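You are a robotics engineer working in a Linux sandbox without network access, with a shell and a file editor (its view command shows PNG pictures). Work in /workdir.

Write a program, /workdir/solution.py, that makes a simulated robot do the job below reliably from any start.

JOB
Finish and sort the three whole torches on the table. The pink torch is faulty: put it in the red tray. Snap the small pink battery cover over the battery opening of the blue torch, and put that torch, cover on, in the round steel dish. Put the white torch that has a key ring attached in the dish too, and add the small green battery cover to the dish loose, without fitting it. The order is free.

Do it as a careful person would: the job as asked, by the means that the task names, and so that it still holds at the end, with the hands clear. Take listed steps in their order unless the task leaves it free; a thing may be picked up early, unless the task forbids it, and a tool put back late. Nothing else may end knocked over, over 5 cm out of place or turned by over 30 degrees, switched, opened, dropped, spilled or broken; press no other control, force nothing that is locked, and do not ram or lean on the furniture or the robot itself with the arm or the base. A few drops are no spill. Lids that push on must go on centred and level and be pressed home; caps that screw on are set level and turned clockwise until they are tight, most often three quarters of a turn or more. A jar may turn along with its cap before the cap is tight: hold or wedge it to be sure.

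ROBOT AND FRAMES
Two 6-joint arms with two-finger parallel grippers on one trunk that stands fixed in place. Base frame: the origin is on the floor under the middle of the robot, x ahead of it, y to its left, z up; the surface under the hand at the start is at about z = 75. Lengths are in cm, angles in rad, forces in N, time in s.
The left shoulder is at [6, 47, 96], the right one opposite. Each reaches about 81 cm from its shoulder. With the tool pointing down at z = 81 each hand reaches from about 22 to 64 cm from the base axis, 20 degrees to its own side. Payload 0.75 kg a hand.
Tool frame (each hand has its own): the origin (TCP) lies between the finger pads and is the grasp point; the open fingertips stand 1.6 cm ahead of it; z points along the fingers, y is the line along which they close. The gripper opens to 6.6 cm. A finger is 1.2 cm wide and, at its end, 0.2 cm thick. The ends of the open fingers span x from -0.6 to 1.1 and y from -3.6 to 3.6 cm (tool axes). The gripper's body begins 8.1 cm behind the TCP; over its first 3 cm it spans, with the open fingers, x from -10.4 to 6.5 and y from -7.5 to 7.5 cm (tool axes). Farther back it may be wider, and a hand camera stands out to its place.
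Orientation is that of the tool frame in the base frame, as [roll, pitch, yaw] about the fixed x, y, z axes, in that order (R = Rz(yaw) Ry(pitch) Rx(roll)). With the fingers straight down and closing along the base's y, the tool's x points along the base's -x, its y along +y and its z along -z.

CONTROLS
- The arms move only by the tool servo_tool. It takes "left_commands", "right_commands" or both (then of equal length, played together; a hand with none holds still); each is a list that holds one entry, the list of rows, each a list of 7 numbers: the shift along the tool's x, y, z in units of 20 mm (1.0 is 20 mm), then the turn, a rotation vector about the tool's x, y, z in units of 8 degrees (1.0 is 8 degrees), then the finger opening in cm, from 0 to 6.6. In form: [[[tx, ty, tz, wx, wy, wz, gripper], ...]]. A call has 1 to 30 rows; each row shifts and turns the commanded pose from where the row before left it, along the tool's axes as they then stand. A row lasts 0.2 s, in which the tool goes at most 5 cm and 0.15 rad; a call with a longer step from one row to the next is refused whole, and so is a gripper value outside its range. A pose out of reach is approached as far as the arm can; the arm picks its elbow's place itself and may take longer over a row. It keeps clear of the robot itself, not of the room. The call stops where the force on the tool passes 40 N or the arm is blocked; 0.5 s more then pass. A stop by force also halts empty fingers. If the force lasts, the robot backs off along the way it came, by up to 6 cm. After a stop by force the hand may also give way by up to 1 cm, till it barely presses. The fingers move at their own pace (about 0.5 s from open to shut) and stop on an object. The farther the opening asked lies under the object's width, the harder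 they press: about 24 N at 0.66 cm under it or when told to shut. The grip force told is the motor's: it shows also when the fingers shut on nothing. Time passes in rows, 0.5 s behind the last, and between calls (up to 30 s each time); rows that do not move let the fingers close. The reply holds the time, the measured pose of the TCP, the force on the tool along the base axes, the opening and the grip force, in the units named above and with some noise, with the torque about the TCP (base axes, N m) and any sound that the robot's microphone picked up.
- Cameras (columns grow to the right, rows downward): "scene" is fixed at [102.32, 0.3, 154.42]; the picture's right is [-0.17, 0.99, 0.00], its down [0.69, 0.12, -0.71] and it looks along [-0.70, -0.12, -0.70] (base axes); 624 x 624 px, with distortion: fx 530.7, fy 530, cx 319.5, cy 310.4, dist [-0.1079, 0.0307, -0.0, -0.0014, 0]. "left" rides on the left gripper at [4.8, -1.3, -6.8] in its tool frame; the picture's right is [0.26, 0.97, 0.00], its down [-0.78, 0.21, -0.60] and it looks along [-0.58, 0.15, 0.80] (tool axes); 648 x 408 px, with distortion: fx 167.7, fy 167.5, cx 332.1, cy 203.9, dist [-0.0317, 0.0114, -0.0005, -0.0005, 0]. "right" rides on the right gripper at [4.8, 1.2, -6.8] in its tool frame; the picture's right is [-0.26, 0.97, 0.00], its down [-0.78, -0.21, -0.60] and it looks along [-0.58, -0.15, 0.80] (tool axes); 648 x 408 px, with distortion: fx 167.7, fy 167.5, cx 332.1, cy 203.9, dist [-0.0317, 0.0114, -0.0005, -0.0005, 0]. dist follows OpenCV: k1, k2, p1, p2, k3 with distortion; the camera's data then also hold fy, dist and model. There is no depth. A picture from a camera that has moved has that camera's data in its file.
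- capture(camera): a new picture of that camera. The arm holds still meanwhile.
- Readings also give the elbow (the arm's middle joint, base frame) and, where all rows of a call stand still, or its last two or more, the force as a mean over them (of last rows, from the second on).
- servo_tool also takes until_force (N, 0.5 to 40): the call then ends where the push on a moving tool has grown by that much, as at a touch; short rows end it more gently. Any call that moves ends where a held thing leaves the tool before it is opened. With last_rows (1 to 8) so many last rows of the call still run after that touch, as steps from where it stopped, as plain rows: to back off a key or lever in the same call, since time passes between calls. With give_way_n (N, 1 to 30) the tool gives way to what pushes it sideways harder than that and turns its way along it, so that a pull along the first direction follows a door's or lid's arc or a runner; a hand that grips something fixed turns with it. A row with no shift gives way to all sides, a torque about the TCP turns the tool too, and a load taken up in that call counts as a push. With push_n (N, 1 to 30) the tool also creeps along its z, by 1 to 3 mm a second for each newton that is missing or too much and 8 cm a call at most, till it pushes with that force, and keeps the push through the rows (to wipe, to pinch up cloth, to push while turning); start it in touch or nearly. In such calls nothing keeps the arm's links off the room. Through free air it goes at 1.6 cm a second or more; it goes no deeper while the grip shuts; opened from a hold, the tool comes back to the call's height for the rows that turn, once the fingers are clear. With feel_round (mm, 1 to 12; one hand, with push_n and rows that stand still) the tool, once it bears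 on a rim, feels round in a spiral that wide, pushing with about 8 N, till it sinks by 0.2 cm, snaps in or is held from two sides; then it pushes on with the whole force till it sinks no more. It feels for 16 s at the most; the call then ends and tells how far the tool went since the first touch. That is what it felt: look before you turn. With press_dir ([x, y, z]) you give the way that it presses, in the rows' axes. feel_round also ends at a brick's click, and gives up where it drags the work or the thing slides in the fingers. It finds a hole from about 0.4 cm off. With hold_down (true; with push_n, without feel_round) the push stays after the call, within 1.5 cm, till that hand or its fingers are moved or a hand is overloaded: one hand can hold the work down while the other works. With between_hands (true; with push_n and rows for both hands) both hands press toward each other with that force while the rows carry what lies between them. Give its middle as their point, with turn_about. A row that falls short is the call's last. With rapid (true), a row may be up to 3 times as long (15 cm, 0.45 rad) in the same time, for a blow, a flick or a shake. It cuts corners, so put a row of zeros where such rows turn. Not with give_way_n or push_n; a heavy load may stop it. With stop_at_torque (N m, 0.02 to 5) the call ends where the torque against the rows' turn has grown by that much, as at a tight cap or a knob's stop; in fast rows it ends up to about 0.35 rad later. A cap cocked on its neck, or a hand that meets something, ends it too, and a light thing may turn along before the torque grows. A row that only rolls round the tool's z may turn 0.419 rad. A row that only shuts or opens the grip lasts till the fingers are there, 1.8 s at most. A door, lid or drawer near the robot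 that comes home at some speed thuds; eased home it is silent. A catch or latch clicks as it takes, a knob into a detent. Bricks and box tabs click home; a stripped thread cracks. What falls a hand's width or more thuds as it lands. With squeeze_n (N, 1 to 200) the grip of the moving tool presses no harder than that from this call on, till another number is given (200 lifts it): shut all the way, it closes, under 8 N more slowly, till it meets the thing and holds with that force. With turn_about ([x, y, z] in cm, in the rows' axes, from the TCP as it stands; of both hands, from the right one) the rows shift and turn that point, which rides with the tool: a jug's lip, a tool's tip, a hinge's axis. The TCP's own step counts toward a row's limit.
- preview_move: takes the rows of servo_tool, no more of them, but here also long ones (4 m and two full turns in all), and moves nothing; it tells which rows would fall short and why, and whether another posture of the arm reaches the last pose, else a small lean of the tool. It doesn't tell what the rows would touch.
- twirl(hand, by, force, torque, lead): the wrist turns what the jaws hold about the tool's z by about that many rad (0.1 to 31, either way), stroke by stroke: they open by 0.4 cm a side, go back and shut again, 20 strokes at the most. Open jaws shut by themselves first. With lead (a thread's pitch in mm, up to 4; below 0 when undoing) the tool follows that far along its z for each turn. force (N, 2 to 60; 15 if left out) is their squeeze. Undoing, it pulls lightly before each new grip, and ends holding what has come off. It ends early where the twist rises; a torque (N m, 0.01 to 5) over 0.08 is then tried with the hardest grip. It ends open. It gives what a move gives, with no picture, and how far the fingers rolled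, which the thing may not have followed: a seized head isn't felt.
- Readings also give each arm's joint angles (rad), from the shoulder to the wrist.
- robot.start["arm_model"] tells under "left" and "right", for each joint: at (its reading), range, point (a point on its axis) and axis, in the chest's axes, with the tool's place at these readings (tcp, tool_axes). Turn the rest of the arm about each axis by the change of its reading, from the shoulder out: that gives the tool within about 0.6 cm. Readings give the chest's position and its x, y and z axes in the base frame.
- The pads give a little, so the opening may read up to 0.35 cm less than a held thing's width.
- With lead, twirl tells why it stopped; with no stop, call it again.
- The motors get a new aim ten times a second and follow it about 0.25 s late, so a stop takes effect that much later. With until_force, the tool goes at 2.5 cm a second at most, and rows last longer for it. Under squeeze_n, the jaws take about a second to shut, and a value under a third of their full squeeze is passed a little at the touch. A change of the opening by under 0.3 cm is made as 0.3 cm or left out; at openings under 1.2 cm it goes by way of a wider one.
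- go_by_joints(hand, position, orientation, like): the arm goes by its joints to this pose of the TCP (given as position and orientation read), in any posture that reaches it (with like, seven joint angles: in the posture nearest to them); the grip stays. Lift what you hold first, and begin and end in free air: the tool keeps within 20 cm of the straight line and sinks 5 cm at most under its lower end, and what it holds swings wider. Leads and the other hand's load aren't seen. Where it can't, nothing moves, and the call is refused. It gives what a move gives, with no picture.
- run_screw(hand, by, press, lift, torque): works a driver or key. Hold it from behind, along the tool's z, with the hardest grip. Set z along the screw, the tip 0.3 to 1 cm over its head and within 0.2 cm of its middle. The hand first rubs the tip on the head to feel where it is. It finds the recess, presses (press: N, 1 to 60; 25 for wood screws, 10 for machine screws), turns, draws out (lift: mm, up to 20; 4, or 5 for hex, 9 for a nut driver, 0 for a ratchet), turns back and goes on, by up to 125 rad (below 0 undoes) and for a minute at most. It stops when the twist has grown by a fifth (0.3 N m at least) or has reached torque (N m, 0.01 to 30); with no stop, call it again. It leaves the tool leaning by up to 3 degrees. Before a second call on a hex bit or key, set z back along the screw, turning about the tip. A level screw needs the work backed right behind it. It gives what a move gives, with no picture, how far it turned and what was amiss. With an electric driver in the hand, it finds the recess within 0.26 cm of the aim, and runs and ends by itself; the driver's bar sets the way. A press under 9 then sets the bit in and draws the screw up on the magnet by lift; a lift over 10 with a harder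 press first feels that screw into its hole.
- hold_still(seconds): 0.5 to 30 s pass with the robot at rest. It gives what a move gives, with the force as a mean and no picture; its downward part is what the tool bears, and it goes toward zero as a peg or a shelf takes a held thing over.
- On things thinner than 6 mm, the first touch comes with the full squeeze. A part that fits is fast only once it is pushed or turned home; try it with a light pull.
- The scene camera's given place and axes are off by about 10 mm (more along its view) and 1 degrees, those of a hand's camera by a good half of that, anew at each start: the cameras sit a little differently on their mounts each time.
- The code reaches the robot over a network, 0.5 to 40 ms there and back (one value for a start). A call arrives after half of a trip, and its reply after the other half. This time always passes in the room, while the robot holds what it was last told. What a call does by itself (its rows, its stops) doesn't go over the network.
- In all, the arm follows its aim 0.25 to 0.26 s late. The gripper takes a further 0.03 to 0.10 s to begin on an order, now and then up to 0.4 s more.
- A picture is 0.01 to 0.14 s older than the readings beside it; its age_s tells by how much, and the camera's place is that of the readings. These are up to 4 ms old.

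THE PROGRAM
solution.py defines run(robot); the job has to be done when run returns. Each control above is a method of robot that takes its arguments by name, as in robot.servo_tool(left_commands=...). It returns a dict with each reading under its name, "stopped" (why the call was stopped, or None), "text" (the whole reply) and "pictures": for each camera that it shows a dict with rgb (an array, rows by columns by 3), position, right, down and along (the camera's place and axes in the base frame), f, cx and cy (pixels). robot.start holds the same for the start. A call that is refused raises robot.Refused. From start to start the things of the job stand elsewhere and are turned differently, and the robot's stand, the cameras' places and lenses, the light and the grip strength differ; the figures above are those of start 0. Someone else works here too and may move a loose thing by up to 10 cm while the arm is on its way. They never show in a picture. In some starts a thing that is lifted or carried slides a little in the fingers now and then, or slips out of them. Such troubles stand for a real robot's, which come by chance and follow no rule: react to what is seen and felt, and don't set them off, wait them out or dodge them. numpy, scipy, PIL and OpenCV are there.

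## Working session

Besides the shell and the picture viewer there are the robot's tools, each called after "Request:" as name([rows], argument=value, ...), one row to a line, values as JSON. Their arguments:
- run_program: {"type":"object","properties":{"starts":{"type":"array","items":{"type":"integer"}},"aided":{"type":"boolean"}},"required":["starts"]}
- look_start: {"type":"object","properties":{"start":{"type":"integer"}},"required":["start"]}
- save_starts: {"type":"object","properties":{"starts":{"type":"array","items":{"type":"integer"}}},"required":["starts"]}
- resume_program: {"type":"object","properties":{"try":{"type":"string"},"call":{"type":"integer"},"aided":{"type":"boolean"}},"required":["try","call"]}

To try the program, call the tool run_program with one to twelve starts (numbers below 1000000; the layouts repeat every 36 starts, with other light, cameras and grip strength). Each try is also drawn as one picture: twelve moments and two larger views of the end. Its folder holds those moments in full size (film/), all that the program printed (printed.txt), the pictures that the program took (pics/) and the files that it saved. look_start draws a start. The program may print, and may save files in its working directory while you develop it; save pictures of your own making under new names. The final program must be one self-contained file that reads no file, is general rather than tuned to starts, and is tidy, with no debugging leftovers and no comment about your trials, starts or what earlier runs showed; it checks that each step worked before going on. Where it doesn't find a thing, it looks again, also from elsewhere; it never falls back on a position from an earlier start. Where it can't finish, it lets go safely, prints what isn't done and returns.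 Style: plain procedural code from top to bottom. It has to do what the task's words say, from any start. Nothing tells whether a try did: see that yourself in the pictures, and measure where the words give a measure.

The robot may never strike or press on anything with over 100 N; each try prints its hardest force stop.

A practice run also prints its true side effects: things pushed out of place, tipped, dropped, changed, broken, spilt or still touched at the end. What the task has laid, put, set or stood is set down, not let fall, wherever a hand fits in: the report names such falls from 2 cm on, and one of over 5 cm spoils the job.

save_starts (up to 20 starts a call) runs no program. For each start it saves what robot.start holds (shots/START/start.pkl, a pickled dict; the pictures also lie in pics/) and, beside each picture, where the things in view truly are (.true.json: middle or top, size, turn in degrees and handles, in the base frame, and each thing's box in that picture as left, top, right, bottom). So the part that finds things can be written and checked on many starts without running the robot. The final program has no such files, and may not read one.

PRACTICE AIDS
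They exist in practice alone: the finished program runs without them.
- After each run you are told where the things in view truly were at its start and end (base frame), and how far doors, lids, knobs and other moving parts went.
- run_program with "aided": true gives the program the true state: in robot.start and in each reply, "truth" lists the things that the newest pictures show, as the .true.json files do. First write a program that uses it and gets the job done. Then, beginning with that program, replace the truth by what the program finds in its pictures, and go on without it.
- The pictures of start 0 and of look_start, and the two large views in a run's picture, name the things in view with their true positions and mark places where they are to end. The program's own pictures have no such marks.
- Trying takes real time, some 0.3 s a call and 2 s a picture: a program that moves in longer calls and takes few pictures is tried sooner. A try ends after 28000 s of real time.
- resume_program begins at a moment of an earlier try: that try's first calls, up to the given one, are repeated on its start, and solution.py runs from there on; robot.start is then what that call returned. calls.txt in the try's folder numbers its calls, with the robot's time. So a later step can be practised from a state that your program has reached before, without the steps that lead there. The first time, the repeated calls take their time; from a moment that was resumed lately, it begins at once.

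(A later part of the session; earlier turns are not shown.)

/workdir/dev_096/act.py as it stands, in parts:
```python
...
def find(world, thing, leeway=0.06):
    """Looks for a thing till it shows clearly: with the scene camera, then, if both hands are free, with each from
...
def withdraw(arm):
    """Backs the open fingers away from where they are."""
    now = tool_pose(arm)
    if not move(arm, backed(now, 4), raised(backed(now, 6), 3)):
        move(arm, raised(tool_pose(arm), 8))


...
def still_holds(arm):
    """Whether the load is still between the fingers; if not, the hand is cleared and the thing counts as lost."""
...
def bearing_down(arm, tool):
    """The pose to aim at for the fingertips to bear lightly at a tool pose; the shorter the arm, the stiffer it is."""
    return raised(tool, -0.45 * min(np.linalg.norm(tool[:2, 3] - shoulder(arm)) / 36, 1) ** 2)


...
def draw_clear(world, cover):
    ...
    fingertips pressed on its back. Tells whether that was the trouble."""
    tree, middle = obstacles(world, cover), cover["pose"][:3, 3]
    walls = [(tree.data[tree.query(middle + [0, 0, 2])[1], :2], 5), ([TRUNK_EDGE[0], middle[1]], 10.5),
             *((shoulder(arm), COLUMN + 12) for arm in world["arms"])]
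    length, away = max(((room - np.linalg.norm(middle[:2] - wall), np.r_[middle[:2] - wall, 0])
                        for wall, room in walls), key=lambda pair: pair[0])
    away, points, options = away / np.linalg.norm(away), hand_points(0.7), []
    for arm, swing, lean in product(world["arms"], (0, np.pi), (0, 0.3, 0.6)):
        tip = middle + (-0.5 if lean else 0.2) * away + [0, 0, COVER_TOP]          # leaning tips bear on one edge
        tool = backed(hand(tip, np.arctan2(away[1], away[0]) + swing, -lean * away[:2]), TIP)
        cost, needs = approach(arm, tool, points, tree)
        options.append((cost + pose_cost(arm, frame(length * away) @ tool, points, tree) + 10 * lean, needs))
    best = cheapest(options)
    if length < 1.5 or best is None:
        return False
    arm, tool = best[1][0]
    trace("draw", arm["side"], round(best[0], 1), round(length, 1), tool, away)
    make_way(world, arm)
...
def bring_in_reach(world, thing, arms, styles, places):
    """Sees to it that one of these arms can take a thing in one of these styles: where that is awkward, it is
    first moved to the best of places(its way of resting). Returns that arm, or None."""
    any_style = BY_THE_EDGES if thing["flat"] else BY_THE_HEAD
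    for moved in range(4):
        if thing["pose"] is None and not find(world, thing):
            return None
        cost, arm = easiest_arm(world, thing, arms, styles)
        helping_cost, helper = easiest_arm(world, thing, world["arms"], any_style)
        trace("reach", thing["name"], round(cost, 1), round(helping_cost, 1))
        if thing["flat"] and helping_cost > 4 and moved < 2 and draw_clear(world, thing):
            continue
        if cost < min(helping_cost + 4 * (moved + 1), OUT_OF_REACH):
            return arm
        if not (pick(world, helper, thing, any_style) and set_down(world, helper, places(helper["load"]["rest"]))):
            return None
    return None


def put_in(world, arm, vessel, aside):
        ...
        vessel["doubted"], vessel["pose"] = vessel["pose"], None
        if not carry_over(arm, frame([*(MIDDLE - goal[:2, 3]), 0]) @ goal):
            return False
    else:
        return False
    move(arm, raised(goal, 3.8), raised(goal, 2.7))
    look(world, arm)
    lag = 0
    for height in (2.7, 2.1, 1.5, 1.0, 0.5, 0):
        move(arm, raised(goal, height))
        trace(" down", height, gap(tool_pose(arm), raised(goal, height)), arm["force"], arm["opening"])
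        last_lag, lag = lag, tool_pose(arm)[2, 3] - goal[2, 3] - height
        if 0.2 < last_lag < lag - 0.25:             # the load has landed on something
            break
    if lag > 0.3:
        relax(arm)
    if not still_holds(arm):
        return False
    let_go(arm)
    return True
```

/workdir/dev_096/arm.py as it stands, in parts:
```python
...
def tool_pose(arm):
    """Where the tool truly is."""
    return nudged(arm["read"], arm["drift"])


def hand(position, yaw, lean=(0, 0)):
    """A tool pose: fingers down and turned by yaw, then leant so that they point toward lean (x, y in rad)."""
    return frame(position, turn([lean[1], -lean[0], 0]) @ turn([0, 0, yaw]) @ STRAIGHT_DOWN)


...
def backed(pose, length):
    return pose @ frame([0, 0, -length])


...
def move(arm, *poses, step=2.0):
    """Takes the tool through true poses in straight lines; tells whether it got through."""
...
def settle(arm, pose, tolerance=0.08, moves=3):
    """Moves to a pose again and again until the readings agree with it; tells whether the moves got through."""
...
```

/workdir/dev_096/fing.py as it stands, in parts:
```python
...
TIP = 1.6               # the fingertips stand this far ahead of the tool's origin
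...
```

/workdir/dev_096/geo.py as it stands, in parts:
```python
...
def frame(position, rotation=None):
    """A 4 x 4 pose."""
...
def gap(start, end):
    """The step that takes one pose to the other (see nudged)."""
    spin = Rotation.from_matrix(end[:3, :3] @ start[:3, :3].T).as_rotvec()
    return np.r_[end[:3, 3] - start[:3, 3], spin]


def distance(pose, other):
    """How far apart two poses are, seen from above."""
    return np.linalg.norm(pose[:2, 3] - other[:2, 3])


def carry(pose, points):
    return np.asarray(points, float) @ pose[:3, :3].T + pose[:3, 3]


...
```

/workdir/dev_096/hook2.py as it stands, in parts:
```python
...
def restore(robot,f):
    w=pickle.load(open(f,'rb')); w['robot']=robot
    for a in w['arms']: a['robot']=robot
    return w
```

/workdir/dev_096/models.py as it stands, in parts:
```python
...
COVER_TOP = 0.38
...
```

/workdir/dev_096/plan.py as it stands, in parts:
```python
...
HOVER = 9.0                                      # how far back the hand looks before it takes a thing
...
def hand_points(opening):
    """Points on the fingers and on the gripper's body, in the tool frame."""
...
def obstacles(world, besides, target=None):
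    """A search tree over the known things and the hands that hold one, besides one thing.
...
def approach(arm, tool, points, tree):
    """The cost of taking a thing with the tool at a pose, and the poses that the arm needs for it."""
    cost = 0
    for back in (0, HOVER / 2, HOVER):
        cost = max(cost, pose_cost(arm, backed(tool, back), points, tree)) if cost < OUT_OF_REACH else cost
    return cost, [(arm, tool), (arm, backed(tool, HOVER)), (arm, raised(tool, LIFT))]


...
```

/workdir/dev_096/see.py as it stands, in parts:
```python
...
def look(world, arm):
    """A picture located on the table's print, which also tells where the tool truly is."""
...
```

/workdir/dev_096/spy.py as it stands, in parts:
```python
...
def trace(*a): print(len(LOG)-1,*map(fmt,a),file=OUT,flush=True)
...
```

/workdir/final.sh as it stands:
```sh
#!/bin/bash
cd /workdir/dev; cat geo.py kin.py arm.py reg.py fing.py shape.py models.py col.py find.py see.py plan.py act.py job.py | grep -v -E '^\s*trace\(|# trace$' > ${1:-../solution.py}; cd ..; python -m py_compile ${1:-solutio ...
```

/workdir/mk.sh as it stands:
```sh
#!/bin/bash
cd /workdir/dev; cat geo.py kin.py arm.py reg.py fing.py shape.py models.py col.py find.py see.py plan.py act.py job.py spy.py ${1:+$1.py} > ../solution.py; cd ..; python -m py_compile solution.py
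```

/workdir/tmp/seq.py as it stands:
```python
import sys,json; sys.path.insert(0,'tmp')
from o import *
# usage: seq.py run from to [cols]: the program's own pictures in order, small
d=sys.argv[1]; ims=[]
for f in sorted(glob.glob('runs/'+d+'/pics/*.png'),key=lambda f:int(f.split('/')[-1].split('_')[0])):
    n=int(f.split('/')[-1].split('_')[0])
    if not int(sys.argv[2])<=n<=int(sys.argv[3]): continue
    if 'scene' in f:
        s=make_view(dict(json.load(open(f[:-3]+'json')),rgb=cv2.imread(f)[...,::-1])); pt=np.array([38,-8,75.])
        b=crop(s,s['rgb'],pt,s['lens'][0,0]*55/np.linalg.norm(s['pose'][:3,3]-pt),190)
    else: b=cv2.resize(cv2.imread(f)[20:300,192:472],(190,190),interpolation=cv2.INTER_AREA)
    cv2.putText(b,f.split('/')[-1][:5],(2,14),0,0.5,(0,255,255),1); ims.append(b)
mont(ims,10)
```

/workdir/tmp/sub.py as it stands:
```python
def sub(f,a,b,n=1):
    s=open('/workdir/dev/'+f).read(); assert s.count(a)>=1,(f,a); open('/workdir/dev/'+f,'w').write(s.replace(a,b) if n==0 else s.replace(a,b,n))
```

```bash
cd /workdir && cat > dev/dr2.py <<'EOF'
FRESH=1
def drag(world,arm,cover,away,length,lean,offset,swing,depth=1):
    middle=cover['pose'][:3,3]; away=np.array(away,float)
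    tip = middle + offset*away + [0,0,COVER_TOP]
    tool = backed(hand(tip, np.arctan2(away[1], away[0]) + swing, -lean * away[:2]), TIP)
    tree=obstacles(world,cover); cost=approach(arm,tool,hand_points(0.7),tree)[0]
    clear=min(tree.query(carry(backed(tool,b),hand_points(0.7)))[0].min() for b in (0,1,2,3))
    arm["grip"], cover["pose"] = 0.7, None
    for back in (HOVER, 3.5, 0.8):
        if not settle(arm, backed(tool, back), moves=2): trace('blocked'); break
        look(world, arm)
    else:
        move(arm, tool, bearing_down(arm, tool), bearing_down(arm, frame(length * away) @ tool), step=0.5)
    g=gap(tool, tool_pose(arm))[:3]
    withdraw(arm); find(world,cover); tray=world['things']['tray']; t0=tray['pose']; find(world,tray)
    trace('RESULT lean',lean,'offset',offset,'cost',round(cost,1),'clear',round(clear,2),'tool',g,'cover',middle[:2],'->',cover['pose'],'tray moved',round(distance(t0,tray['pose']),2))
def _run(robot):
    world=restore(robot,'098_start3034/after107'); cover=world['things']['pink cover']; arm=world['arms'][0]
    for lean,offset in [(0.6,-0.9),(0.6,-1.2),(0.3,-0.9),(0.3,-0.7),(0.45,-1.0),(0.15,-0.6),(0,0.2),(0,0.4)]:
        drag(world,arm,cover,[1,0,0],3.5,lean,offset,np.pi)
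        for _ in range(2):
            back=np.r_[[34.95,9.6]-cover['pose'][:2,3],0]; n=np.linalg.norm(back)
            if n>0.45: trace('back'); drag(world,arm,cover,back/n,n,0,-0.1,0)
EOF
./mk.sh dr2
```

```text
(no output)
```

Request:
resume_program(try="098_start3034", call=106)

```text
start 3034: the program ran to its end; ended at 1042 s after 367 calls; force stops 0; side effects: none; picture: runs/099_start3034/film.png
truly, at the start (base frame, cm): torch middle [48.9, 16.7, 76.5], turned -113.0 degrees; red reject tray middle [28.2, 13.0, 76.7], turned -1.0 degrees; covered torch middle [40.4, 4.0, 76.5], turned -76.0 degrees; steel parts dish middle [44.2, -8.5, 76.7], turned -82.0 degrees; battery cover middle [26.5, -7.7, 75.2], turned -135.0 degrees; torch middle [64.9, -22.9, 76.2], turned -69.0 degrees; battery cover middle [35.0, 10.0, 75.2], turned 90.0 degrees; mating upper half middle [57.0, 13.8, 75.7], turned 41.0 degrees; lower shell middle [58.5, 9.9, 75.7], turned 71.0 degrees; light module middle [58.4, 3.9, 75.7], turned -131.0 degrees; light module middle [58.1, -2.0, 75.5], turned -96.0 degrees; mating upper half middle [63.0, 9.3, 75.7], turned -166.0 degrees; light module middle [62.0, -5.9, 75.5], turned -80.0 degrees; mating upper half middle [64.9, 13.5, 75.5], turned 161.0 degrees; light module middle [61.6, 2.3, 75.7], turned -106.0 degrees; mating upper half middle [64.1, 6.3, 75.9], turned 112.0 degrees
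truly, at the end (base frame, cm): torch middle [25.7, 12.0, 76.6], turned -55.0 degrees; red reject tray middle [27.5, 13.3, 76.7], turned -2.0 degrees; covered torch middle [40.4, 4.0, 76.5], turned -76.0 degrees; steel parts dish middle [44.2, -8.5, 76.7], turned -82.0 degrees; battery cover middle [44.2, -8.6, 75.6], turned -137.0 degrees; torch middle [43.3, -6.5, 76.8], turned -134.0 degrees; torch button middle [27.0, 12.1, 76.8], slid to -0.0 (shut 0.0, open 0.1); press ram middle [59.0, 47.0, 91.0], slid to -0.0 (shut 0.0, open 5.2); battery cover middle [35.6, 9.7, 75.2], turned 80.0 degrees; microfibre cloth middle [29.8, -66.3, 75.3], its own corners [[40.6, -76.5, 75.3], [40.1, -56.1, 75.3], [19.5, -56.5, 75.3], [20.0, -76.9, 75.4]], 100% lying open; index card middle [51.0, -57.0, 75.1], turned 90.0 degrees; hair tie middle [66.7, -36.2, 81.1], turned 90.0 degrees; tuck box lid middle [67.0, -37.0, 80.4], turned to -0.0 degrees (shut 0.0, open 150.0)
truly, parts that move: press ram slides from 0 (shut) to 52 (open) mm: -0 at the start, -0 to -0 on the way, -0 at the end; tuck box lid turns from 0 (shut) to 150 (open) degrees: -0 at the start, -0 to -0 on the way, -0 at the end; screwdriver direction slider slides from 0 (shut) to 7 (open) mm: 0 at the start, 0 to 0 on the way, 0 at the end; torch button slides from 0 (shut) to 1 (open) mm: -0 at the start, -0 to -0 on the way, -0 at the end
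```

```bash
cd /workdir && grep -E "RESULT|back|blocked|Error|!!" runs/099_start3034/trace.txt
```

```text
17 RESULT lean 0.6 offset -0.9 cost 15.6 clear 0.26 tool [ 3.37 -0.13 -0.06] cover [34.8   9.66] -> <[35.78  9.34 75.  ] [-0.  0. 92.]> tray moved 0.02
17 back
33 RESULT lean 0 offset -0.1 cost 8.2 clear 0.22 tool [-0.56  0.18  0.02] cover [35.78  9.34] -> <[35.36  9.43 75.  ] [-0.  0. 93.]> tray moved 0.31
50 RESULT lean 0.6 offset -1.2 cost 2.3 clear 0.8 tool [ 2.93 -0.29 -0.13] cover [35.36  9.43] -> <[38.85  9.39 75.  ] [-0.  0. 76.]> tray moved 0.0
50 back
66 RESULT lean 0 offset -0.1 cost 0.3 clear 1.15 tool [-3.68 -0.08 -0.04] cover [38.85  9.39] -> <[35.9   9.12 75.  ] [-0. -0. 74.]> tray moved 0.01
66 back
81 RESULT lean 0 offset -0.1 cost 7.5 clear 0.2 tool [-0.61  0.29 -0.  ] cover [35.9   9.12] -> <[35.16  9.41 75.  ] [-0. -0. 72.]> tray moved 0.17
97 RESULT lean 0.3 offset -0.9 cost 9.1 clear 0.28 tool [ 3.49 -0.37  0.14] cover [35.16  9.41] -> <[38.5   9.16 75.  ] [-0. -0. 73.]> tray moved 0.01
97 back
113 RESULT lean 0 offset -0.1 cost 0.3 clear 0.92 tool [-3.16  0.15  0.05] cover [38.5   9.16] -> <[35.56  9.06 75.  ] [-0. -0. 71.]> tray moved 0.02
113 back
129 RESULT lean 0 offset -0.1 cost 7.4 clear 0.23 tool [-0.44  0.38  0.  ] cover [35.56  9.06] -> <[35.14  9.41 75.  ] [-0. -0. 70.]> tray moved 0.29
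144 RESULT lean 0.3 offset -0.7 cost 1.2 clear 0.69 tool [ 3.4  -0.39  0.16] cover [35.14  9.41] -> <[38.41  9.13 75.  ] [-0.  0. 71.]> tray moved 0.02
144 back
160 RESULT lean 0 offset -0.1 cost 0.3 clear 0.91 tool [-2.99  0.27 -0.  ] cover [38.41  9.13] -> <[35.77  9.07 75.  ] [-0. -0. 71.]> tray moved 0.01
160 back
176 RESULT lean 0 offset -0.1 cost 3.9 clear 0.37 tool [-0.66  0.3   0.01] cover [35.77  9.07] -> <[35.19  9.39 75.  ] [-0. -0. 69.]> tray moved 0.0
192 RESULT lean 0.45 offset -1.0 cost 0.8 clear 0.85 tool [ 3.34 -0.48  0.24] cover [35.19  9.39] -> <[38.44  9.07 75.  ] [   0.   -0. -100.]> tray moved 0.0
192 back
208 RESULT lean 0 offset -0.1 cost 0.4 clear 0.85 tool [-3.16  0.35 -0.02] cover [38.44  9.07] -> <[35.65  9.21 75.  ] [-0.  0. 77.]> tray moved 0.02
208 back
224 RESULT lean 0 offset -0.1 cost 5.1 clear 0.31 tool [-0.44  0.15  0.01] cover [35.65  9.21] -> <[35.15  9.48 75.  ] [-0. -0. 75.]> tray moved 0.01
240 RESULT lean 0.15 offset -0.6 cost 5.5 clear 0.39 tool [ 3.46 -0.24  0.05] cover [35.15  9.48] -> <[38.23  9.08 75.  ] [   0.   -0. -102.]> tray moved 0.02
240 back
256 RESULT lean 0 offset -0.1 cost 0.3 clear 0.91 tool [-2.9   0.3   0.03] cover [38.23  9.08] -> <[35.36  9.34 75.  ] [-0. -0. 74.]> tray moved 0.01
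256 back
272 RESULT lean 0 offset -0.1 cost 7.2 clear 0.22 tool [-0.   -0.01  0.05] cover [35.36  9.34] -> <[35.29  9.37 75.  ] [-0. -0. 73.]> tray moved 0.02
288 RESULT lean 0 offset 0.2 cost 0.7 clear 0.78 tool [ 3.58 -0.37  0.01] cover [35.29  9.37] -> <[38.69  8.85 75.  ] [   0.   -0. -101.]> tray moved 0.01
288 back
304 RESULT lean 0 offset -0.1 cost 1.6 clear 0.58 tool [-3.37  0.53  0.  ] cover [38.69  8.85] -> <[35.45  9.38 75.  ] [-0. -0. 77.]> tray moved 0.01
304 back
319 RESULT lean 0 offset -0.1 cost 6.5 clear 0.24 tool [-0.23 -0.04  0.03] cover [35.45  9.38] -> <[35.07  9.51 75.  ] [-0.  0. 78.]> tray moved 0.02
335 RESULT lean 0 offset 0.4 cost 0.9 clear 0.71 tool [ 3.53 -0.45  0.01] cover [35.07  9.51] -> <[38.61  9.02 75.  ] [   0.   -0. -101.]> tray moved 0.01
335 back
351 RESULT lean 0 offset -0.1 cost 0.6 clear 0.75 tool [-3.54  0.54 -0.27] cover [38.61  9.02] -> <[36.64  9.13 75.  ] [-0.  0. 79.]> tray moved 0.01
351 back
367 RESULT lean 0 offset -0.1 cost 0.4 clear 1.49 tool [-1.36  0.29  0.01] cover [36.64  9.13] -> <[35.4  9.4 75. ] [-0.  0. 79.]> tray moved 0.01
```

```bash
cd /workdir/tmp && cat > ed.py <<'EOF'
from sub import sub
sub('act.py','''        tip = middle + (-0.5 if lean else 0.2) * away + [0, 0, COVER_TOP]          # leaning tips bear on one edge
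''','''        behind = 0.45 + 1.2 * lean if lean else -0.3            # leaning tips have to hook over the cover's crest
        tip = middle - behind * away + [0, 0, COVER_TOP]
''')
sub('act.py','''helping_cost > 4 and moved < 2 and''','''helping_cost > 4 and moved < 3 and''')
EOF
python ed.py && cd .. && ./mk.sh && python -c "
for s in range(3036,3200):
    if s%36 in (10,32): print(s,s%36,end='; ')"; python tmp/seq.py 097_start3027 45 130
```

```text
3056 32; 3070 10; 3092 32; 3106 10; 3128 32; 3142 10; 3164 32; 3178 10; 
```

View /workdir/tmp/m.png

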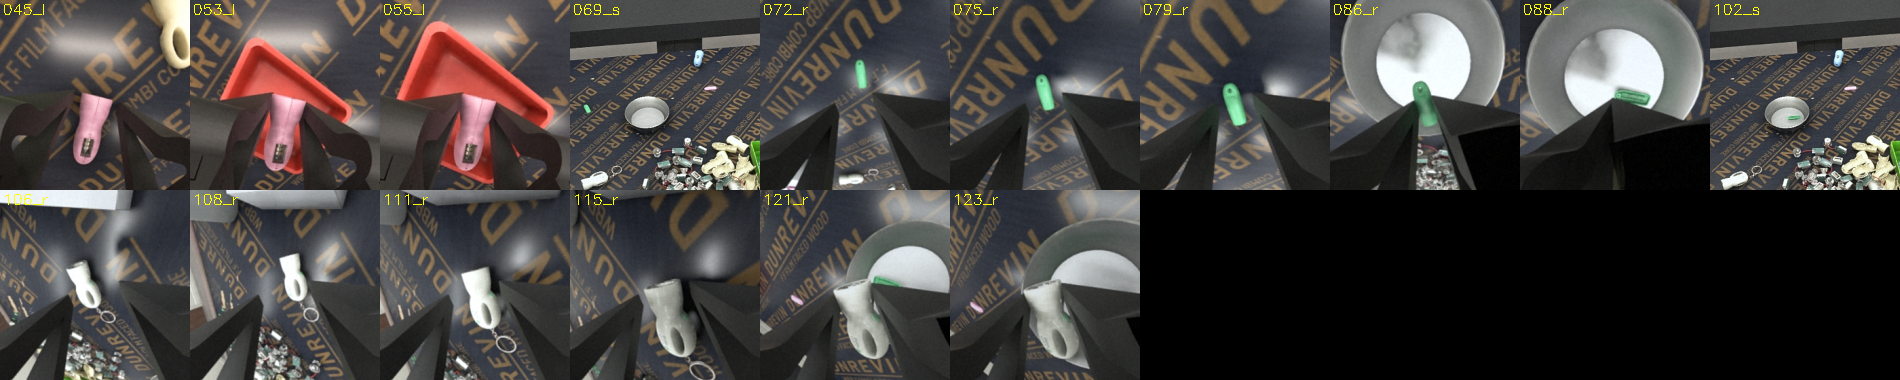

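```bash
cd /workdir/tmp && cat > ed.py <<'EOF'
from sub import sub
sub('act.py','''    for height in (2.7, 2.1, 1.5, 1.0, 0.5, 0):
        move(''','''    for height in (2.7, 2.1, 1.5, 1.0, 0.5, 0):
        if not still_holds(arm):
            return False
        move(''')
EOF
python ed.py && cd .. && ./mk.sh && grep -n '"carry"' dev/*.py | head
```

```text
dev/act.py:227:    level = TABLE + arm["load"]["thing"]["carry"]
dev/models.py:88:    of that "cell" size, "merit" the least score of a clear sighting, and "carry" the height at which its lowest
dev/models.py:91:             "image": bright_blue, "flat": False, "merit": 0.71, "squeeze": 200, "carry": 5.5}
dev/models.py:93:             "image": bright_blue, "flat": True, "merit": 0.74, "squeeze": 5, "carry": 4.7}
```

Request:
run_program(starts=[3034,3070,3106,3142,3056,3092])

```text
start 3034: the program ran to its end; ended at 520 s after 269 calls; force stops 0; side effects: none; picture: runs/100_start3034/film.png
truly, at the start (base frame, cm): torch middle [48.9, 16.7, 76.5], turned -113.0 degrees; red reject tray middle [28.2, 13.0, 76.7], turned -1.0 degrees; covered torch middle [40.4, 4.0, 76.5], turned -76.0 degrees; steel parts dish middle [44.2, -8.5, 76.7], turned -82.0 degrees; battery cover middle [26.5, -7.7, 75.2], turned -135.0 degrees; torch middle [64.9, -22.9, 76.2], turned -69.0 degrees; battery cover middle [35.0, 10.0, 75.2], turned 90.0 degrees; mating upper half middle [57.0, 13.8, 75.7], turned 41.0 degrees; lower shell middle [58.5, 9.9, 75.7], turned 71.0 degrees; light module middle [58.4, 3.9, 75.7], turned -131.0 degrees; light module middle [58.1, -2.0, 75.5], turned -96.0 degrees; mating upper half middle [63.0, 9.3, 75.7], turned -166.0 degrees; light module middle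 [62.0, -5.9, 75.5], turned -80.0 degrees; mating upper half middle [64.9, 13.5, 75.5], turned 161.0 degrees; light module middle [61.6, 2.3, 75.7], turned -106.0 degrees; mating upper half middle [64.1, 6.3, 75.9], turned 112.0 degrees
truly, at the end (base frame, cm): torch middle [30.9, 14.4, 76.9], turned -73.0 degrees; red reject tray middle [28.2, 13.0, 76.7], turned -1.0 degrees; covered torch middle [45.3, -9.0, 76.7], turned 50.0 degrees; steel parts dish middle [44.2, -8.5, 76.7], turned -82.0 degrees; battery cover middle [44.2, -8.5, 75.6], turned -136.0 degrees; torch middle [43.4, -6.5, 76.8], turned -134.0 degrees; press ram middle [59.0, 47.0, 91.0], slid to -0.0 (shut 0.0, open 5.2); microfibre cloth middle [29.8, -66.3, 75.3], its own corners [[40.6, -76.5, 75.3], [40.1, -56.1, 75.3], [19.5, -56.5, 75.3], [20.0, -76.9, 75.4]], 100% lying open; index card middle [51.0, -57.0, 75.1], turned 90.0 degrees; battery cover middle [43.6, -8.7, 77.6], turned 49.0 degrees; torch button middle [42.3, -6.3, 77.4], slid to -0.0 (shut 0.0, open 0.1); hair tie middle [66.7, -36.2, 81.1], turned 90.0 degrees; tuck box lid middle [67.0, -37.0, 80.4], turned to -0.0 degrees (shut 0.0, open 150.0)
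truly, parts that move: press ram slides from 0 (shut) to 52 (open) mm: -0 at the start, -0 to -0 on the way, -0 at the end; tuck box lid turns from 0 (shut) to 150 (open) degrees: -0 at the start, -0 to -0 on the way, -0 at the end; screwdriver direction slider slides from 0 (shut) to 7 (open) mm: 0 at the start, 0 to 0 on the way, 0 at the end; press lever turns from 0 (shut) to 100 (open) degrees: -0 at the start, -0 to -0 on the way, -0 at the end; torch button slides from 0 (shut) to 1 (open) mm: -0 at the start, -0 to -0 on the way, -0 at the end; module switch slides from 0 (shut) to 0 (open) mm: -0 at the start, -0 to -0 on the way, -0 at the end

start 3070: the program ran to its end; ended at 564 s after 275 calls; force stops 0; side effects: none; picture: runs/100_start3070/film.png
truly, at the start (base frame, cm): torch middle [48.9, 16.7, 76.5], turned -113.0 degrees; red reject tray middle [28.2, 13.0, 76.7], turned -1.0 degrees; covered torch middle [40.4, 4.0, 76.5], turned -76.0 degrees; steel parts dish middle [44.2, -8.5, 76.7], turned -82.0 degrees; battery cover middle [26.5, -7.7, 75.2], turned -135.0 degrees; torch middle [64.9, -22.9, 76.2], turned -69.0 degrees; battery cover middle [35.0, 10.0, 75.2], turned 90.0 degrees; mating upper half middle [57.0, 13.8, 75.7], turned 41.0 degrees; press lever middle [53.9, 51.2, 100.2], turned to -0.0 degrees (shut 0.0, open 100.0); lower shell middle [58.5, 9.9, 75.7], turned 71.0 degrees; light module middle [58.4, 3.9, 75.7], turned -131.0 degrees; press ram middle [59.0, 47.0, 91.0], slid to -0.0 (shut 0.0, open 5.2); light module middle [58.1, -2.0, 75.5], turned -96.0 degrees; mating upper half middle [63.0, 9.3, 75.7], turned -166.0 degrees
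truly, at the end (base frame, cm): torch middle [30.6, 14.1, 76.6], turned -85.0 degrees; red reject tray middle [28.2, 13.0, 76.7], turned -1.0 degrees; covered torch middle [44.8, -9.9, 76.6], turned 62.0 degrees; steel parts dish middle [44.2, -8.5, 76.7], turned -82.0 degrees; battery cover middle [43.8, -8.4, 75.6], turned -129.0 degrees; torch middle [42.4, -7.1, 76.6], turned -127.0 degrees; press lever middle [53.9, 51.2, 100.2], turned to -0.0 degrees (shut 0.0, open 100.0); press ram middle [59.0, 47.0, 91.0], slid to -0.0 (shut 0.0, open 5.2); microfibre cloth middle [29.8, -66.3, 75.3], its own corners [[40.6, -76.5, 75.3], [40.1, -56.1, 75.3], [19.5, -56.5, 75.3], [20.0, -76.9, 75.4]], 100% lying open; index card middle [51.0, -57.0, 75.1], turned 90.0 degrees; battery cover middle [42.7, -9.9, 76.7], turned 62.0 degrees; torch button middle [41.2, -7.0, 76.8], slid to -0.0 (shut 0.0, open 0.1); hair tie middle [66.7, -36.2, 81.1], turned 90.0 degrees; tuck box lid middle [67.0, -37.0, 80.4], turned to -0.0 degrees (shut 0.0, open 150.0)
truly, parts that move: press lever turns from 0 (shut) to 100 (open) degrees: -0 at the start, -0 to -0 on the way, -0 at the end; press ram slides from 0 (shut) to 52 (open) mm: -0 at the start, -0 to -0 on the way, -0 at the end; tuck box lid turns from 0 (shut) to 150 (open) degrees: -0 at the start, -0 to -0 on the way, -0 at the end; screwdriver direction slider slides from 0 (shut) to 7 (open) mm: 0 at the start, 0 to 0 on the way, 0 at the end; torch button slides from 0 (shut) to 1 (open) mm: -0 at the start, -0 to -0 on the way, -0 at the end; module switch slides from 0 (shut) to 0 (open) mm: -0 at the start, -0 to -0 on the way, -0 at the end

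start 3106: the program ran to its end; ended at 550 s after 297 calls; force stops 0; side effects: none; picture: runs/100_start3106/film.png
truly, at the start (base frame, cm): torch middle [48.9, 16.7, 76.5], turned -113.0 degrees; red reject tray middle [28.2, 13.0, 76.7], turned -1.0 degrees; covered torch middle [40.4, 4.0, 76.5], turned -76.0 degrees; steel parts dish middle [44.2, -8.5, 76.7], turned -82.0 degrees; battery cover middle [26.5, -7.7, 75.2], turned -135.0 degrees; torch middle [64.9, -22.9, 76.2], turned -69.0 degrees; battery cover middle [35.0, 10.0, 75.2], turned 90.0 degrees; mating upper half middle [57.0, 13.8, 75.7], turned 41.0 degrees; lower shell middle [58.5, 9.9, 75.7], turned 71.0 degrees; light module middle [58.4, 3.9, 75.7], turned -131.0 degrees; light module middle [58.1, -2.0, 75.5], turned -96.0 degrees; mating upper half middle [63.0, 9.3, 75.7], turned -166.0 degrees; light module middle [61.6, 2.3, 75.7], turned -106.0 degrees; light module middle [62.0, -5.9, 75.5], turned -80.0 degrees; mating upper half middle [64.1, 6.3, 75.9], turned 112.0 degrees; light module middle [62.3, -0.5, 75.7], turned 59.0 degrees
truly, at the end (base frame, cm): torch middle [28.4, 12.6, 76.9], turned -60.0 degrees; red reject tray middle [28.2, 13.0, 76.7], turned -1.0 degrees; covered torch middle [45.4, -9.3, 76.6], turned 55.0 degrees; steel parts dish middle [44.2, -8.5, 76.7], turned -82.0 degrees; battery cover middle [44.2, -8.6, 75.6], turned -137.0 degrees; torch middle [42.6, -7.0, 76.6], turned -123.0 degrees; microfibre cloth middle [29.8, -66.3, 75.3], its own corners [[40.6, -76.5, 75.3], [40.1, -56.1, 75.3], [19.5, -56.5, 75.3], [20.0, -76.9, 75.4]], 100% lying open; index card middle [51.0, -57.0, 75.1], turned 90.0 degrees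; battery cover middle [43.4, -9.1, 77.1], turned 55.0 degrees; hair tie middle [66.7, -36.2, 81.1], turned 90.0 degrees; tuck box lid middle [67.0, -37.0, 80.4], turned to -0.0 degrees (shut 0.0, open 150.0)
truly, parts that move: press lever turns from 0 (shut) to 100 (open) degrees: -0 at the start, -0 to -0 on the way, -0 at the end; press ram slides from 0 (shut) to 52 (open) mm: -0 at the start, -0 to -0 on the way, -0 at the end; tuck box lid turns from 0 (shut) to 150 (open) degrees: -0 at the start, -0 to -0 on the way, -0 at the end; screwdriver direction slider slides from 0 (shut) to 7 (open) mm: 0 at the start, 0 to 0 on the way, 0 at the end; torch button slides from 0 (shut) to 1 (open) mm: -0 at the start, -0 to -0 on the way, -0 at the end

start 3142: the program ran to its end; ended at 536 s after 288 calls; force stops 0; side effects: none; picture: runs/100_start3142/film.png
truly, at the start (base frame, cm): torch middle [48.9, 16.7, 76.5], turned -113.0 degrees; red reject tray middle [28.2, 13.0, 76.7], turned -1.0 degrees; covered torch middle [40.4, 4.0, 76.5], turned -76.0 degrees; steel parts dish middle [44.2, -8.5, 76.7], turned -82.0 degrees; battery cover middle [26.5, -7.7, 75.2], turned -135.0 degrees; torch middle [64.9, -22.9, 76.2], turned -69.0 degrees; battery cover middle [35.0, 10.0, 75.2], turned 90.0 degrees; light module middle [58.1, -1.9, 75.5], turned -96.0 degrees; mating upper half middle [57.0, 13.8, 75.7], turned 41.0 degrees; light module middle [62.0, -5.9, 75.5], turned -80.0 degrees; light module middle [58.4, 3.9, 75.7], turned -131.0 degrees; lower shell middle [58.5, 9.9, 75.7], turned 71.0 degrees; light module middle [62.3, -0.5, 75.7], turned 59.0 degrees; press lever middle [53.9, 51.2, 100.2], turned to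 -0.0 degrees (shut 0.0, open 100.0); light module middle [61.6, 2.3, 75.7], turned -106.0 degrees; mating upper half middle [63.0, 9.4, 75.7], turned -166.0 degrees
truly, at the end (base frame, cm): torch middle [30.8, 14.0, 76.9], turned -72.0 degrees; red reject tray middle [28.2, 13.0, 76.7], turned -1.0 degrees; covered torch middle [45.0, -9.3, 76.7], turned 49.0 degrees; steel parts dish middle [44.2, -8.5, 76.7], turned -82.0 degrees; battery cover middle [44.0, -8.7, 75.6], turned -137.0 degrees; torch middle [43.3, -6.4, 76.8], turned -134.0 degrees; microfibre cloth middle [29.8, -66.3, 75.3], its own corners [[40.7, -76.5, 75.3], [40.2, -56.0, 75.3], [19.6, -56.5, 75.3], [20.1, -76.9, 75.4]], 100% lying open; index card middle [51.0, -57.0, 75.1], turned 90.0 degrees; battery cover middle [43.2, -9.0, 77.7], turned 49.0 degrees; torch button middle [42.2, -6.3, 77.4], slid to -0.0 (shut 0.0, open 0.1); hair tie middle [66.7, -36.2, 81.1], turned 90.0 degrees; tuck box lid middle [67.0, -37.0, 80.4], turned to -0.0 degrees (shut 0.0, open 150.0)
truly, parts that move: press lever turns from 0 (shut) to 100 (open) degrees: -0 at the start, -0 to -0 on the way, -0 at the end; tuck box lid turns from 0 (shut) to 150 (open) degrees: -0 at the start, -0 to -0 on the way, -0 at the end; screwdriver direction slider slides from 0 (shut) to 7 (open) mm: 0 at the start, 0 to 0 on the way, 0 at the end; press ram slides from 0 (shut) to 52 (open) mm: -0 at the start, -0 to -0 on the way, -0 at the end; torch button slides from 0 (shut) to 1 (open) mm: -0 at the start, -0 to -0 on the way, -0 at the end

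start 3056: the program ran to its end; ended at 559 s after 283 calls; force stops 0; side effects: none; picture: runs/100_start3056/film.png
truly, at the start (base frame, cm): torch middle [44.4, 4.6, 76.5], turned 70.0 degrees; red reject tray middle [27.5, 3.7, 76.7], turned -174.0 degrees; covered torch middle [24.3, -16.4, 76.5], turned -108.0 degrees; steel parts dish middle [44.3, -20.6, 76.7], turned 179.0 degrees; battery cover middle [30.4, -38.9, 75.2], turned -106.0 degrees; torch middle [64.9, -32.9, 76.2], turned -69.0 degrees; battery cover middle [35.0, 0.0, 75.2], turned 90.0 degrees; mating upper half middle [57.0, 3.8, 75.7], turned 41.0 degrees; lower shell middle [58.5, -0.1, 75.7], turned 71.0 degrees; light module middle [58.4, -6.1, 75.7], turned -131.0 degrees; light module middle [58.1, -12.0, 75.5], turned -96.0 degrees; light module middle [61.6, -7.7, 75.7], turned -106.0 degrees; mating upper half middle [63.0, -0.7, 75.7], turned -166.0 degrees; light module middle [62.3, -10.5, 75.7], turned 59.0 degrees; mating upper half middle [64.1, -3.7, 75.9], turned 112.0 degrees; mating upper half middle [64.9, 3.5, 75.5], turned 161.0 degrees
truly, at the end (base frame, cm): torch middle [30.2, 6.6, 77.0], turned 126.0 degrees; red reject tray middle [27.5, 3.7, 76.7], turned -174.0 degrees; covered torch middle [45.8, -22.5, 76.9], turned 50.0 degrees; steel parts dish middle [44.3, -20.6, 76.7], turned 179.0 degrees; battery cover middle [44.3, -20.7, 75.6], turned -128.0 degrees; torch middle [43.3, -18.9, 76.6], turned -130.0 degrees; press lever middle [53.9, 41.2, 100.2], turned to -0.0 degrees (shut 0.0, open 100.0); battery cover middle [45.2, -22.9, 78.8], turned 51.0 degrees; press ram middle [59.0, 37.0, 91.0], slid to -0.0 (shut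 0.0, open 5.2); torch button middle [42.1, -18.7, 76.5], slid to -0.0 (shut 0.0, open 0.1); pliers middle [29.9, 73.8, 75.8], turned 180.0 degrees; hair tie middle [66.7, -46.2, 81.1], turned 90.0 degrees
truly, parts that move: press lever turns from 0 (shut) to 100 (open) degrees: -0 at the start, -0 to -0 on the way, -0 at the end; press ram slides from 0 (shut) to 52 (open) mm: -0 at the start, -0 to -0 on the way, -0 at the end; tuck box lid turns from 0 (shut) to 150 (open) degrees: -0 at the start, -0 to -0 on the way, -0 at the end; screwdriver direction slider slides from 0 (shut) to 7 (open) mm: 0 at the start, 0 to 0 on the way, 0 at the end; screwdriver run key slides from 0 (shut) to 2 (open) mm: -0 at the start, -0 to -0 on the way, -0 at the end; torch button slides from 0 (shut) to 1 (open) mm: -0 at the start, -0 to -0 on the way, -0 at the end

start 3092: the program ran to its end; ended at 515 s after 264 calls; force stops 0; side effects: none; picture: runs/100_start3092/film.png
truly, at the start (base frame, cm): torch middle [44.4, 4.6, 76.5], turned 70.0 degrees; red reject tray middle [27.5, 3.7, 76.7], turned -174.0 degrees; covered torch middle [24.3, -16.4, 76.5], turned -108.0 degrees; steel parts dish middle [44.3, -20.6, 76.7], turned 179.0 degrees; battery cover middle [30.4, -38.9, 75.2], turned -106.0 degrees; torch middle [64.9, -32.9, 76.2], turned -69.0 degrees; battery cover middle [35.0, 0.0, 75.2], turned 90.0 degrees; mating upper half middle [57.0, 3.8, 75.7], turned 41.0 degrees; lower shell middle [58.5, -0.1, 75.7], turned 71.0 degrees; light module middle [58.4, -6.1, 75.7], turned -131.0 degrees; light module middle [58.1, -12.0, 75.5], turned -96.0 degrees; mating upper half middle [63.0, -0.7, 75.7], turned -166.0 degrees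; light module middle [61.6, -7.7, 75.7], turned -106.0 degrees; mating upper half middle [64.9, 3.5, 75.5], turned 161.0 degrees; mating upper half middle [64.1, -3.7, 75.9], turned 112.0 degrees; light module middle [62.3, -10.5, 75.7], turned 59.0 degrees
truly, at the end (base frame, cm): torch middle [29.0, 5.7, 76.6], turned 123.0 degrees; red reject tray middle [27.5, 3.7, 76.7], turned -174.0 degrees; covered torch middle [45.0, -22.4, 76.6], turned 48.0 degrees; steel parts dish middle [44.3, -20.6, 76.7], turned 179.0 degrees; torch middle [43.3, -18.9, 76.6], turned -135.0 degrees; press lever middle [53.9, 41.2, 100.2], turned to -0.0 degrees (shut 0.0, open 100.0); press ram middle [59.0, 37.0, 91.0], slid to -0.0 (shut 0.0, open 5.2); battery cover middle [43.0, -21.9, 76.7], turned 47.0 degrees; torch button middle [42.1, -18.7, 76.3], slid to -0.0 (shut 0.0, open 0.1); screw jar middle [46.0, 56.0, 78.0], turned 90.0 degrees; pliers middle [29.9, 73.8, 75.8], turned 180.0 degrees; hair tie middle [66.7, -46.2, 81.1], turned 90.0 degrees
truly, parts that move: press lever turns from 0 (shut) to 100 (open) degrees: -0 at the start, -0 to -0 on the way, -0 at the end; press ram slides from 0 (shut) to 52 (open) mm: -0 at the start, -0 to -0 on the way, -0 at the end; tuck box lid turns from 0 (shut) to 150 (open) degrees: -0 at the start, -0 to -0 on the way, -0 at the end; screwdriver run key slides from 0 (shut) to 2 (open) mm: -0 at the start, -0 to -0 on the way, -0 at the end; screwdriver direction slider slides from 0 (shut) to 7 (open) mm: 0 at the start, 0 to 0 on the way, 0 at the end; torch button slides from 0 (shut) to 1 (open) mm: -0 at the start, -0 to -0 on the way, -0 at the end
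```

```bash
cd /workdir && for f in runs/100_*/trace.txt; do echo "== $f"; grep -E -A3 " draw " $f | grep -E "draw|sight (pink|green) cover" | cut -c1-130; grep -E "!!|lost|Error" $f; done; cp -r dev dev_100; ./final.sh; awk 'length>120' solution.py | wc -l; grep -n -E "trace|open\(|pickle|SKIP|truth" solution.py; diff final_097.py solution.py; cp solution.py final_101.py
```

```text
== runs/100_start3034/trace.txt
105 draw left 13.5 3.9 <[35.09  9.69 76.98] [-180.    0. -172.]> [0.99 0.14 0.  ]
115  drawn [ 3.84  0.29 -0.01 -0.3  -0.2  -0.2 ] [-1.3 -0.5  2.6]
119   sight pink cover 0.94 <[38.33  9.87 75.  ] [ 0.  0. 94.]>
251 !! heard: snap
== runs/100_start3056/trace.txt
107 draw left 7.2 3.6 <[35.54  0.05 76.98] [-180.    0. -177.]> [1.   0.05 0.  ]
118  drawn [ 3.6  -0.07  0.01 -0.5   0.1  -0.2 ] [ 0.3 -2.9  2.3]
122   sight pink cover 0.94 <[38.68 -0.08 75.  ] [-0.  0. 94.]> 0.65 [28.94  7.06]
265 !! heard: snap
== runs/100_start3070/trace.txt
111 draw left 11.1 3.8 <[35.16  9.75 76.98] [-180.    0. -173.]> [0.99 0.12 0.  ]
121  drawn [ 3.79  0.16 -0.04 -0.3  -0.3  -0.1 ] [ 0.9 -3.1  3.5]
127   sight pink cover 0.94 <[38.34  9.76 75.  ] [-0. -0. 93.]> 0.56 [ 69.1  -45.38]
254 !! heard: snap
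== runs/100_start3092/trace.txt
108 draw left 8.2 3.7 <[35.56  0.23 76.98] [ 180.    0. -173.]> [0.99 0.12 0.  ]
119  drawn [ 3.67  0.42  0.02 -0.1   0.   -0.  ] [-10.   13.9   0. ]
123   sight pink cover 0.94 <[38.41  0.33 75.  ] [  0.  -0. -88.]>
246 !! heard: snap
== runs/100_start3106/trace.txt
111 draw left 10.3 3.8 <[35.21  9.68 76.98] [-180.    0. -173.]> [0.99 0.12 0.  ]
122  drawn [ 3.75  0.15 -0.01 -0.3  -0.1  -0.2 ] [  8.  -10.7   3.8]
126   sight pink cover 0.94 <[38.44  9.82 75.  ] [-0. -0. 90.]>
279 !! heard: snap
== runs/100_start3142/trace.txt
110 draw left 11.4 3.9 <[35.12  9.69 76.98] [-180.    0. -174.]> [0.99 0.11 0.  ]
121  drawn [ 3.71 -0.12 -0.02 -0.8  -0.4  -0.1 ] [  8.9 -10.7   6.1]
125   sight pink cover 0.94 <[38.44  9.56 75.  ] [-0.  0. 90.]>
270 !! heard: snap
0
1540c1540,1541
<         tip = middle + (-0.5 if lean else 0.2) * away + [0, 0, COVER_TOP]          # leaning tips bear on one edge
---
>         behind = 0.45 + 1.2 * lean if lean else -0.3            # leaning tips have to hook over the cover's crest
>         tip = middle - behind * away + [0, 0, COVER_TOP]
1569c1570
<         if thing["flat"] and helping_cost > 4 and moved < 2 and draw_clear(world, thing):
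---
>         if thing["flat"] and helping_cost > 4 and moved < 3 and draw_clear(world, thing):
1599a1601,1602
>         if not still_holds(arm):
>             return False
```

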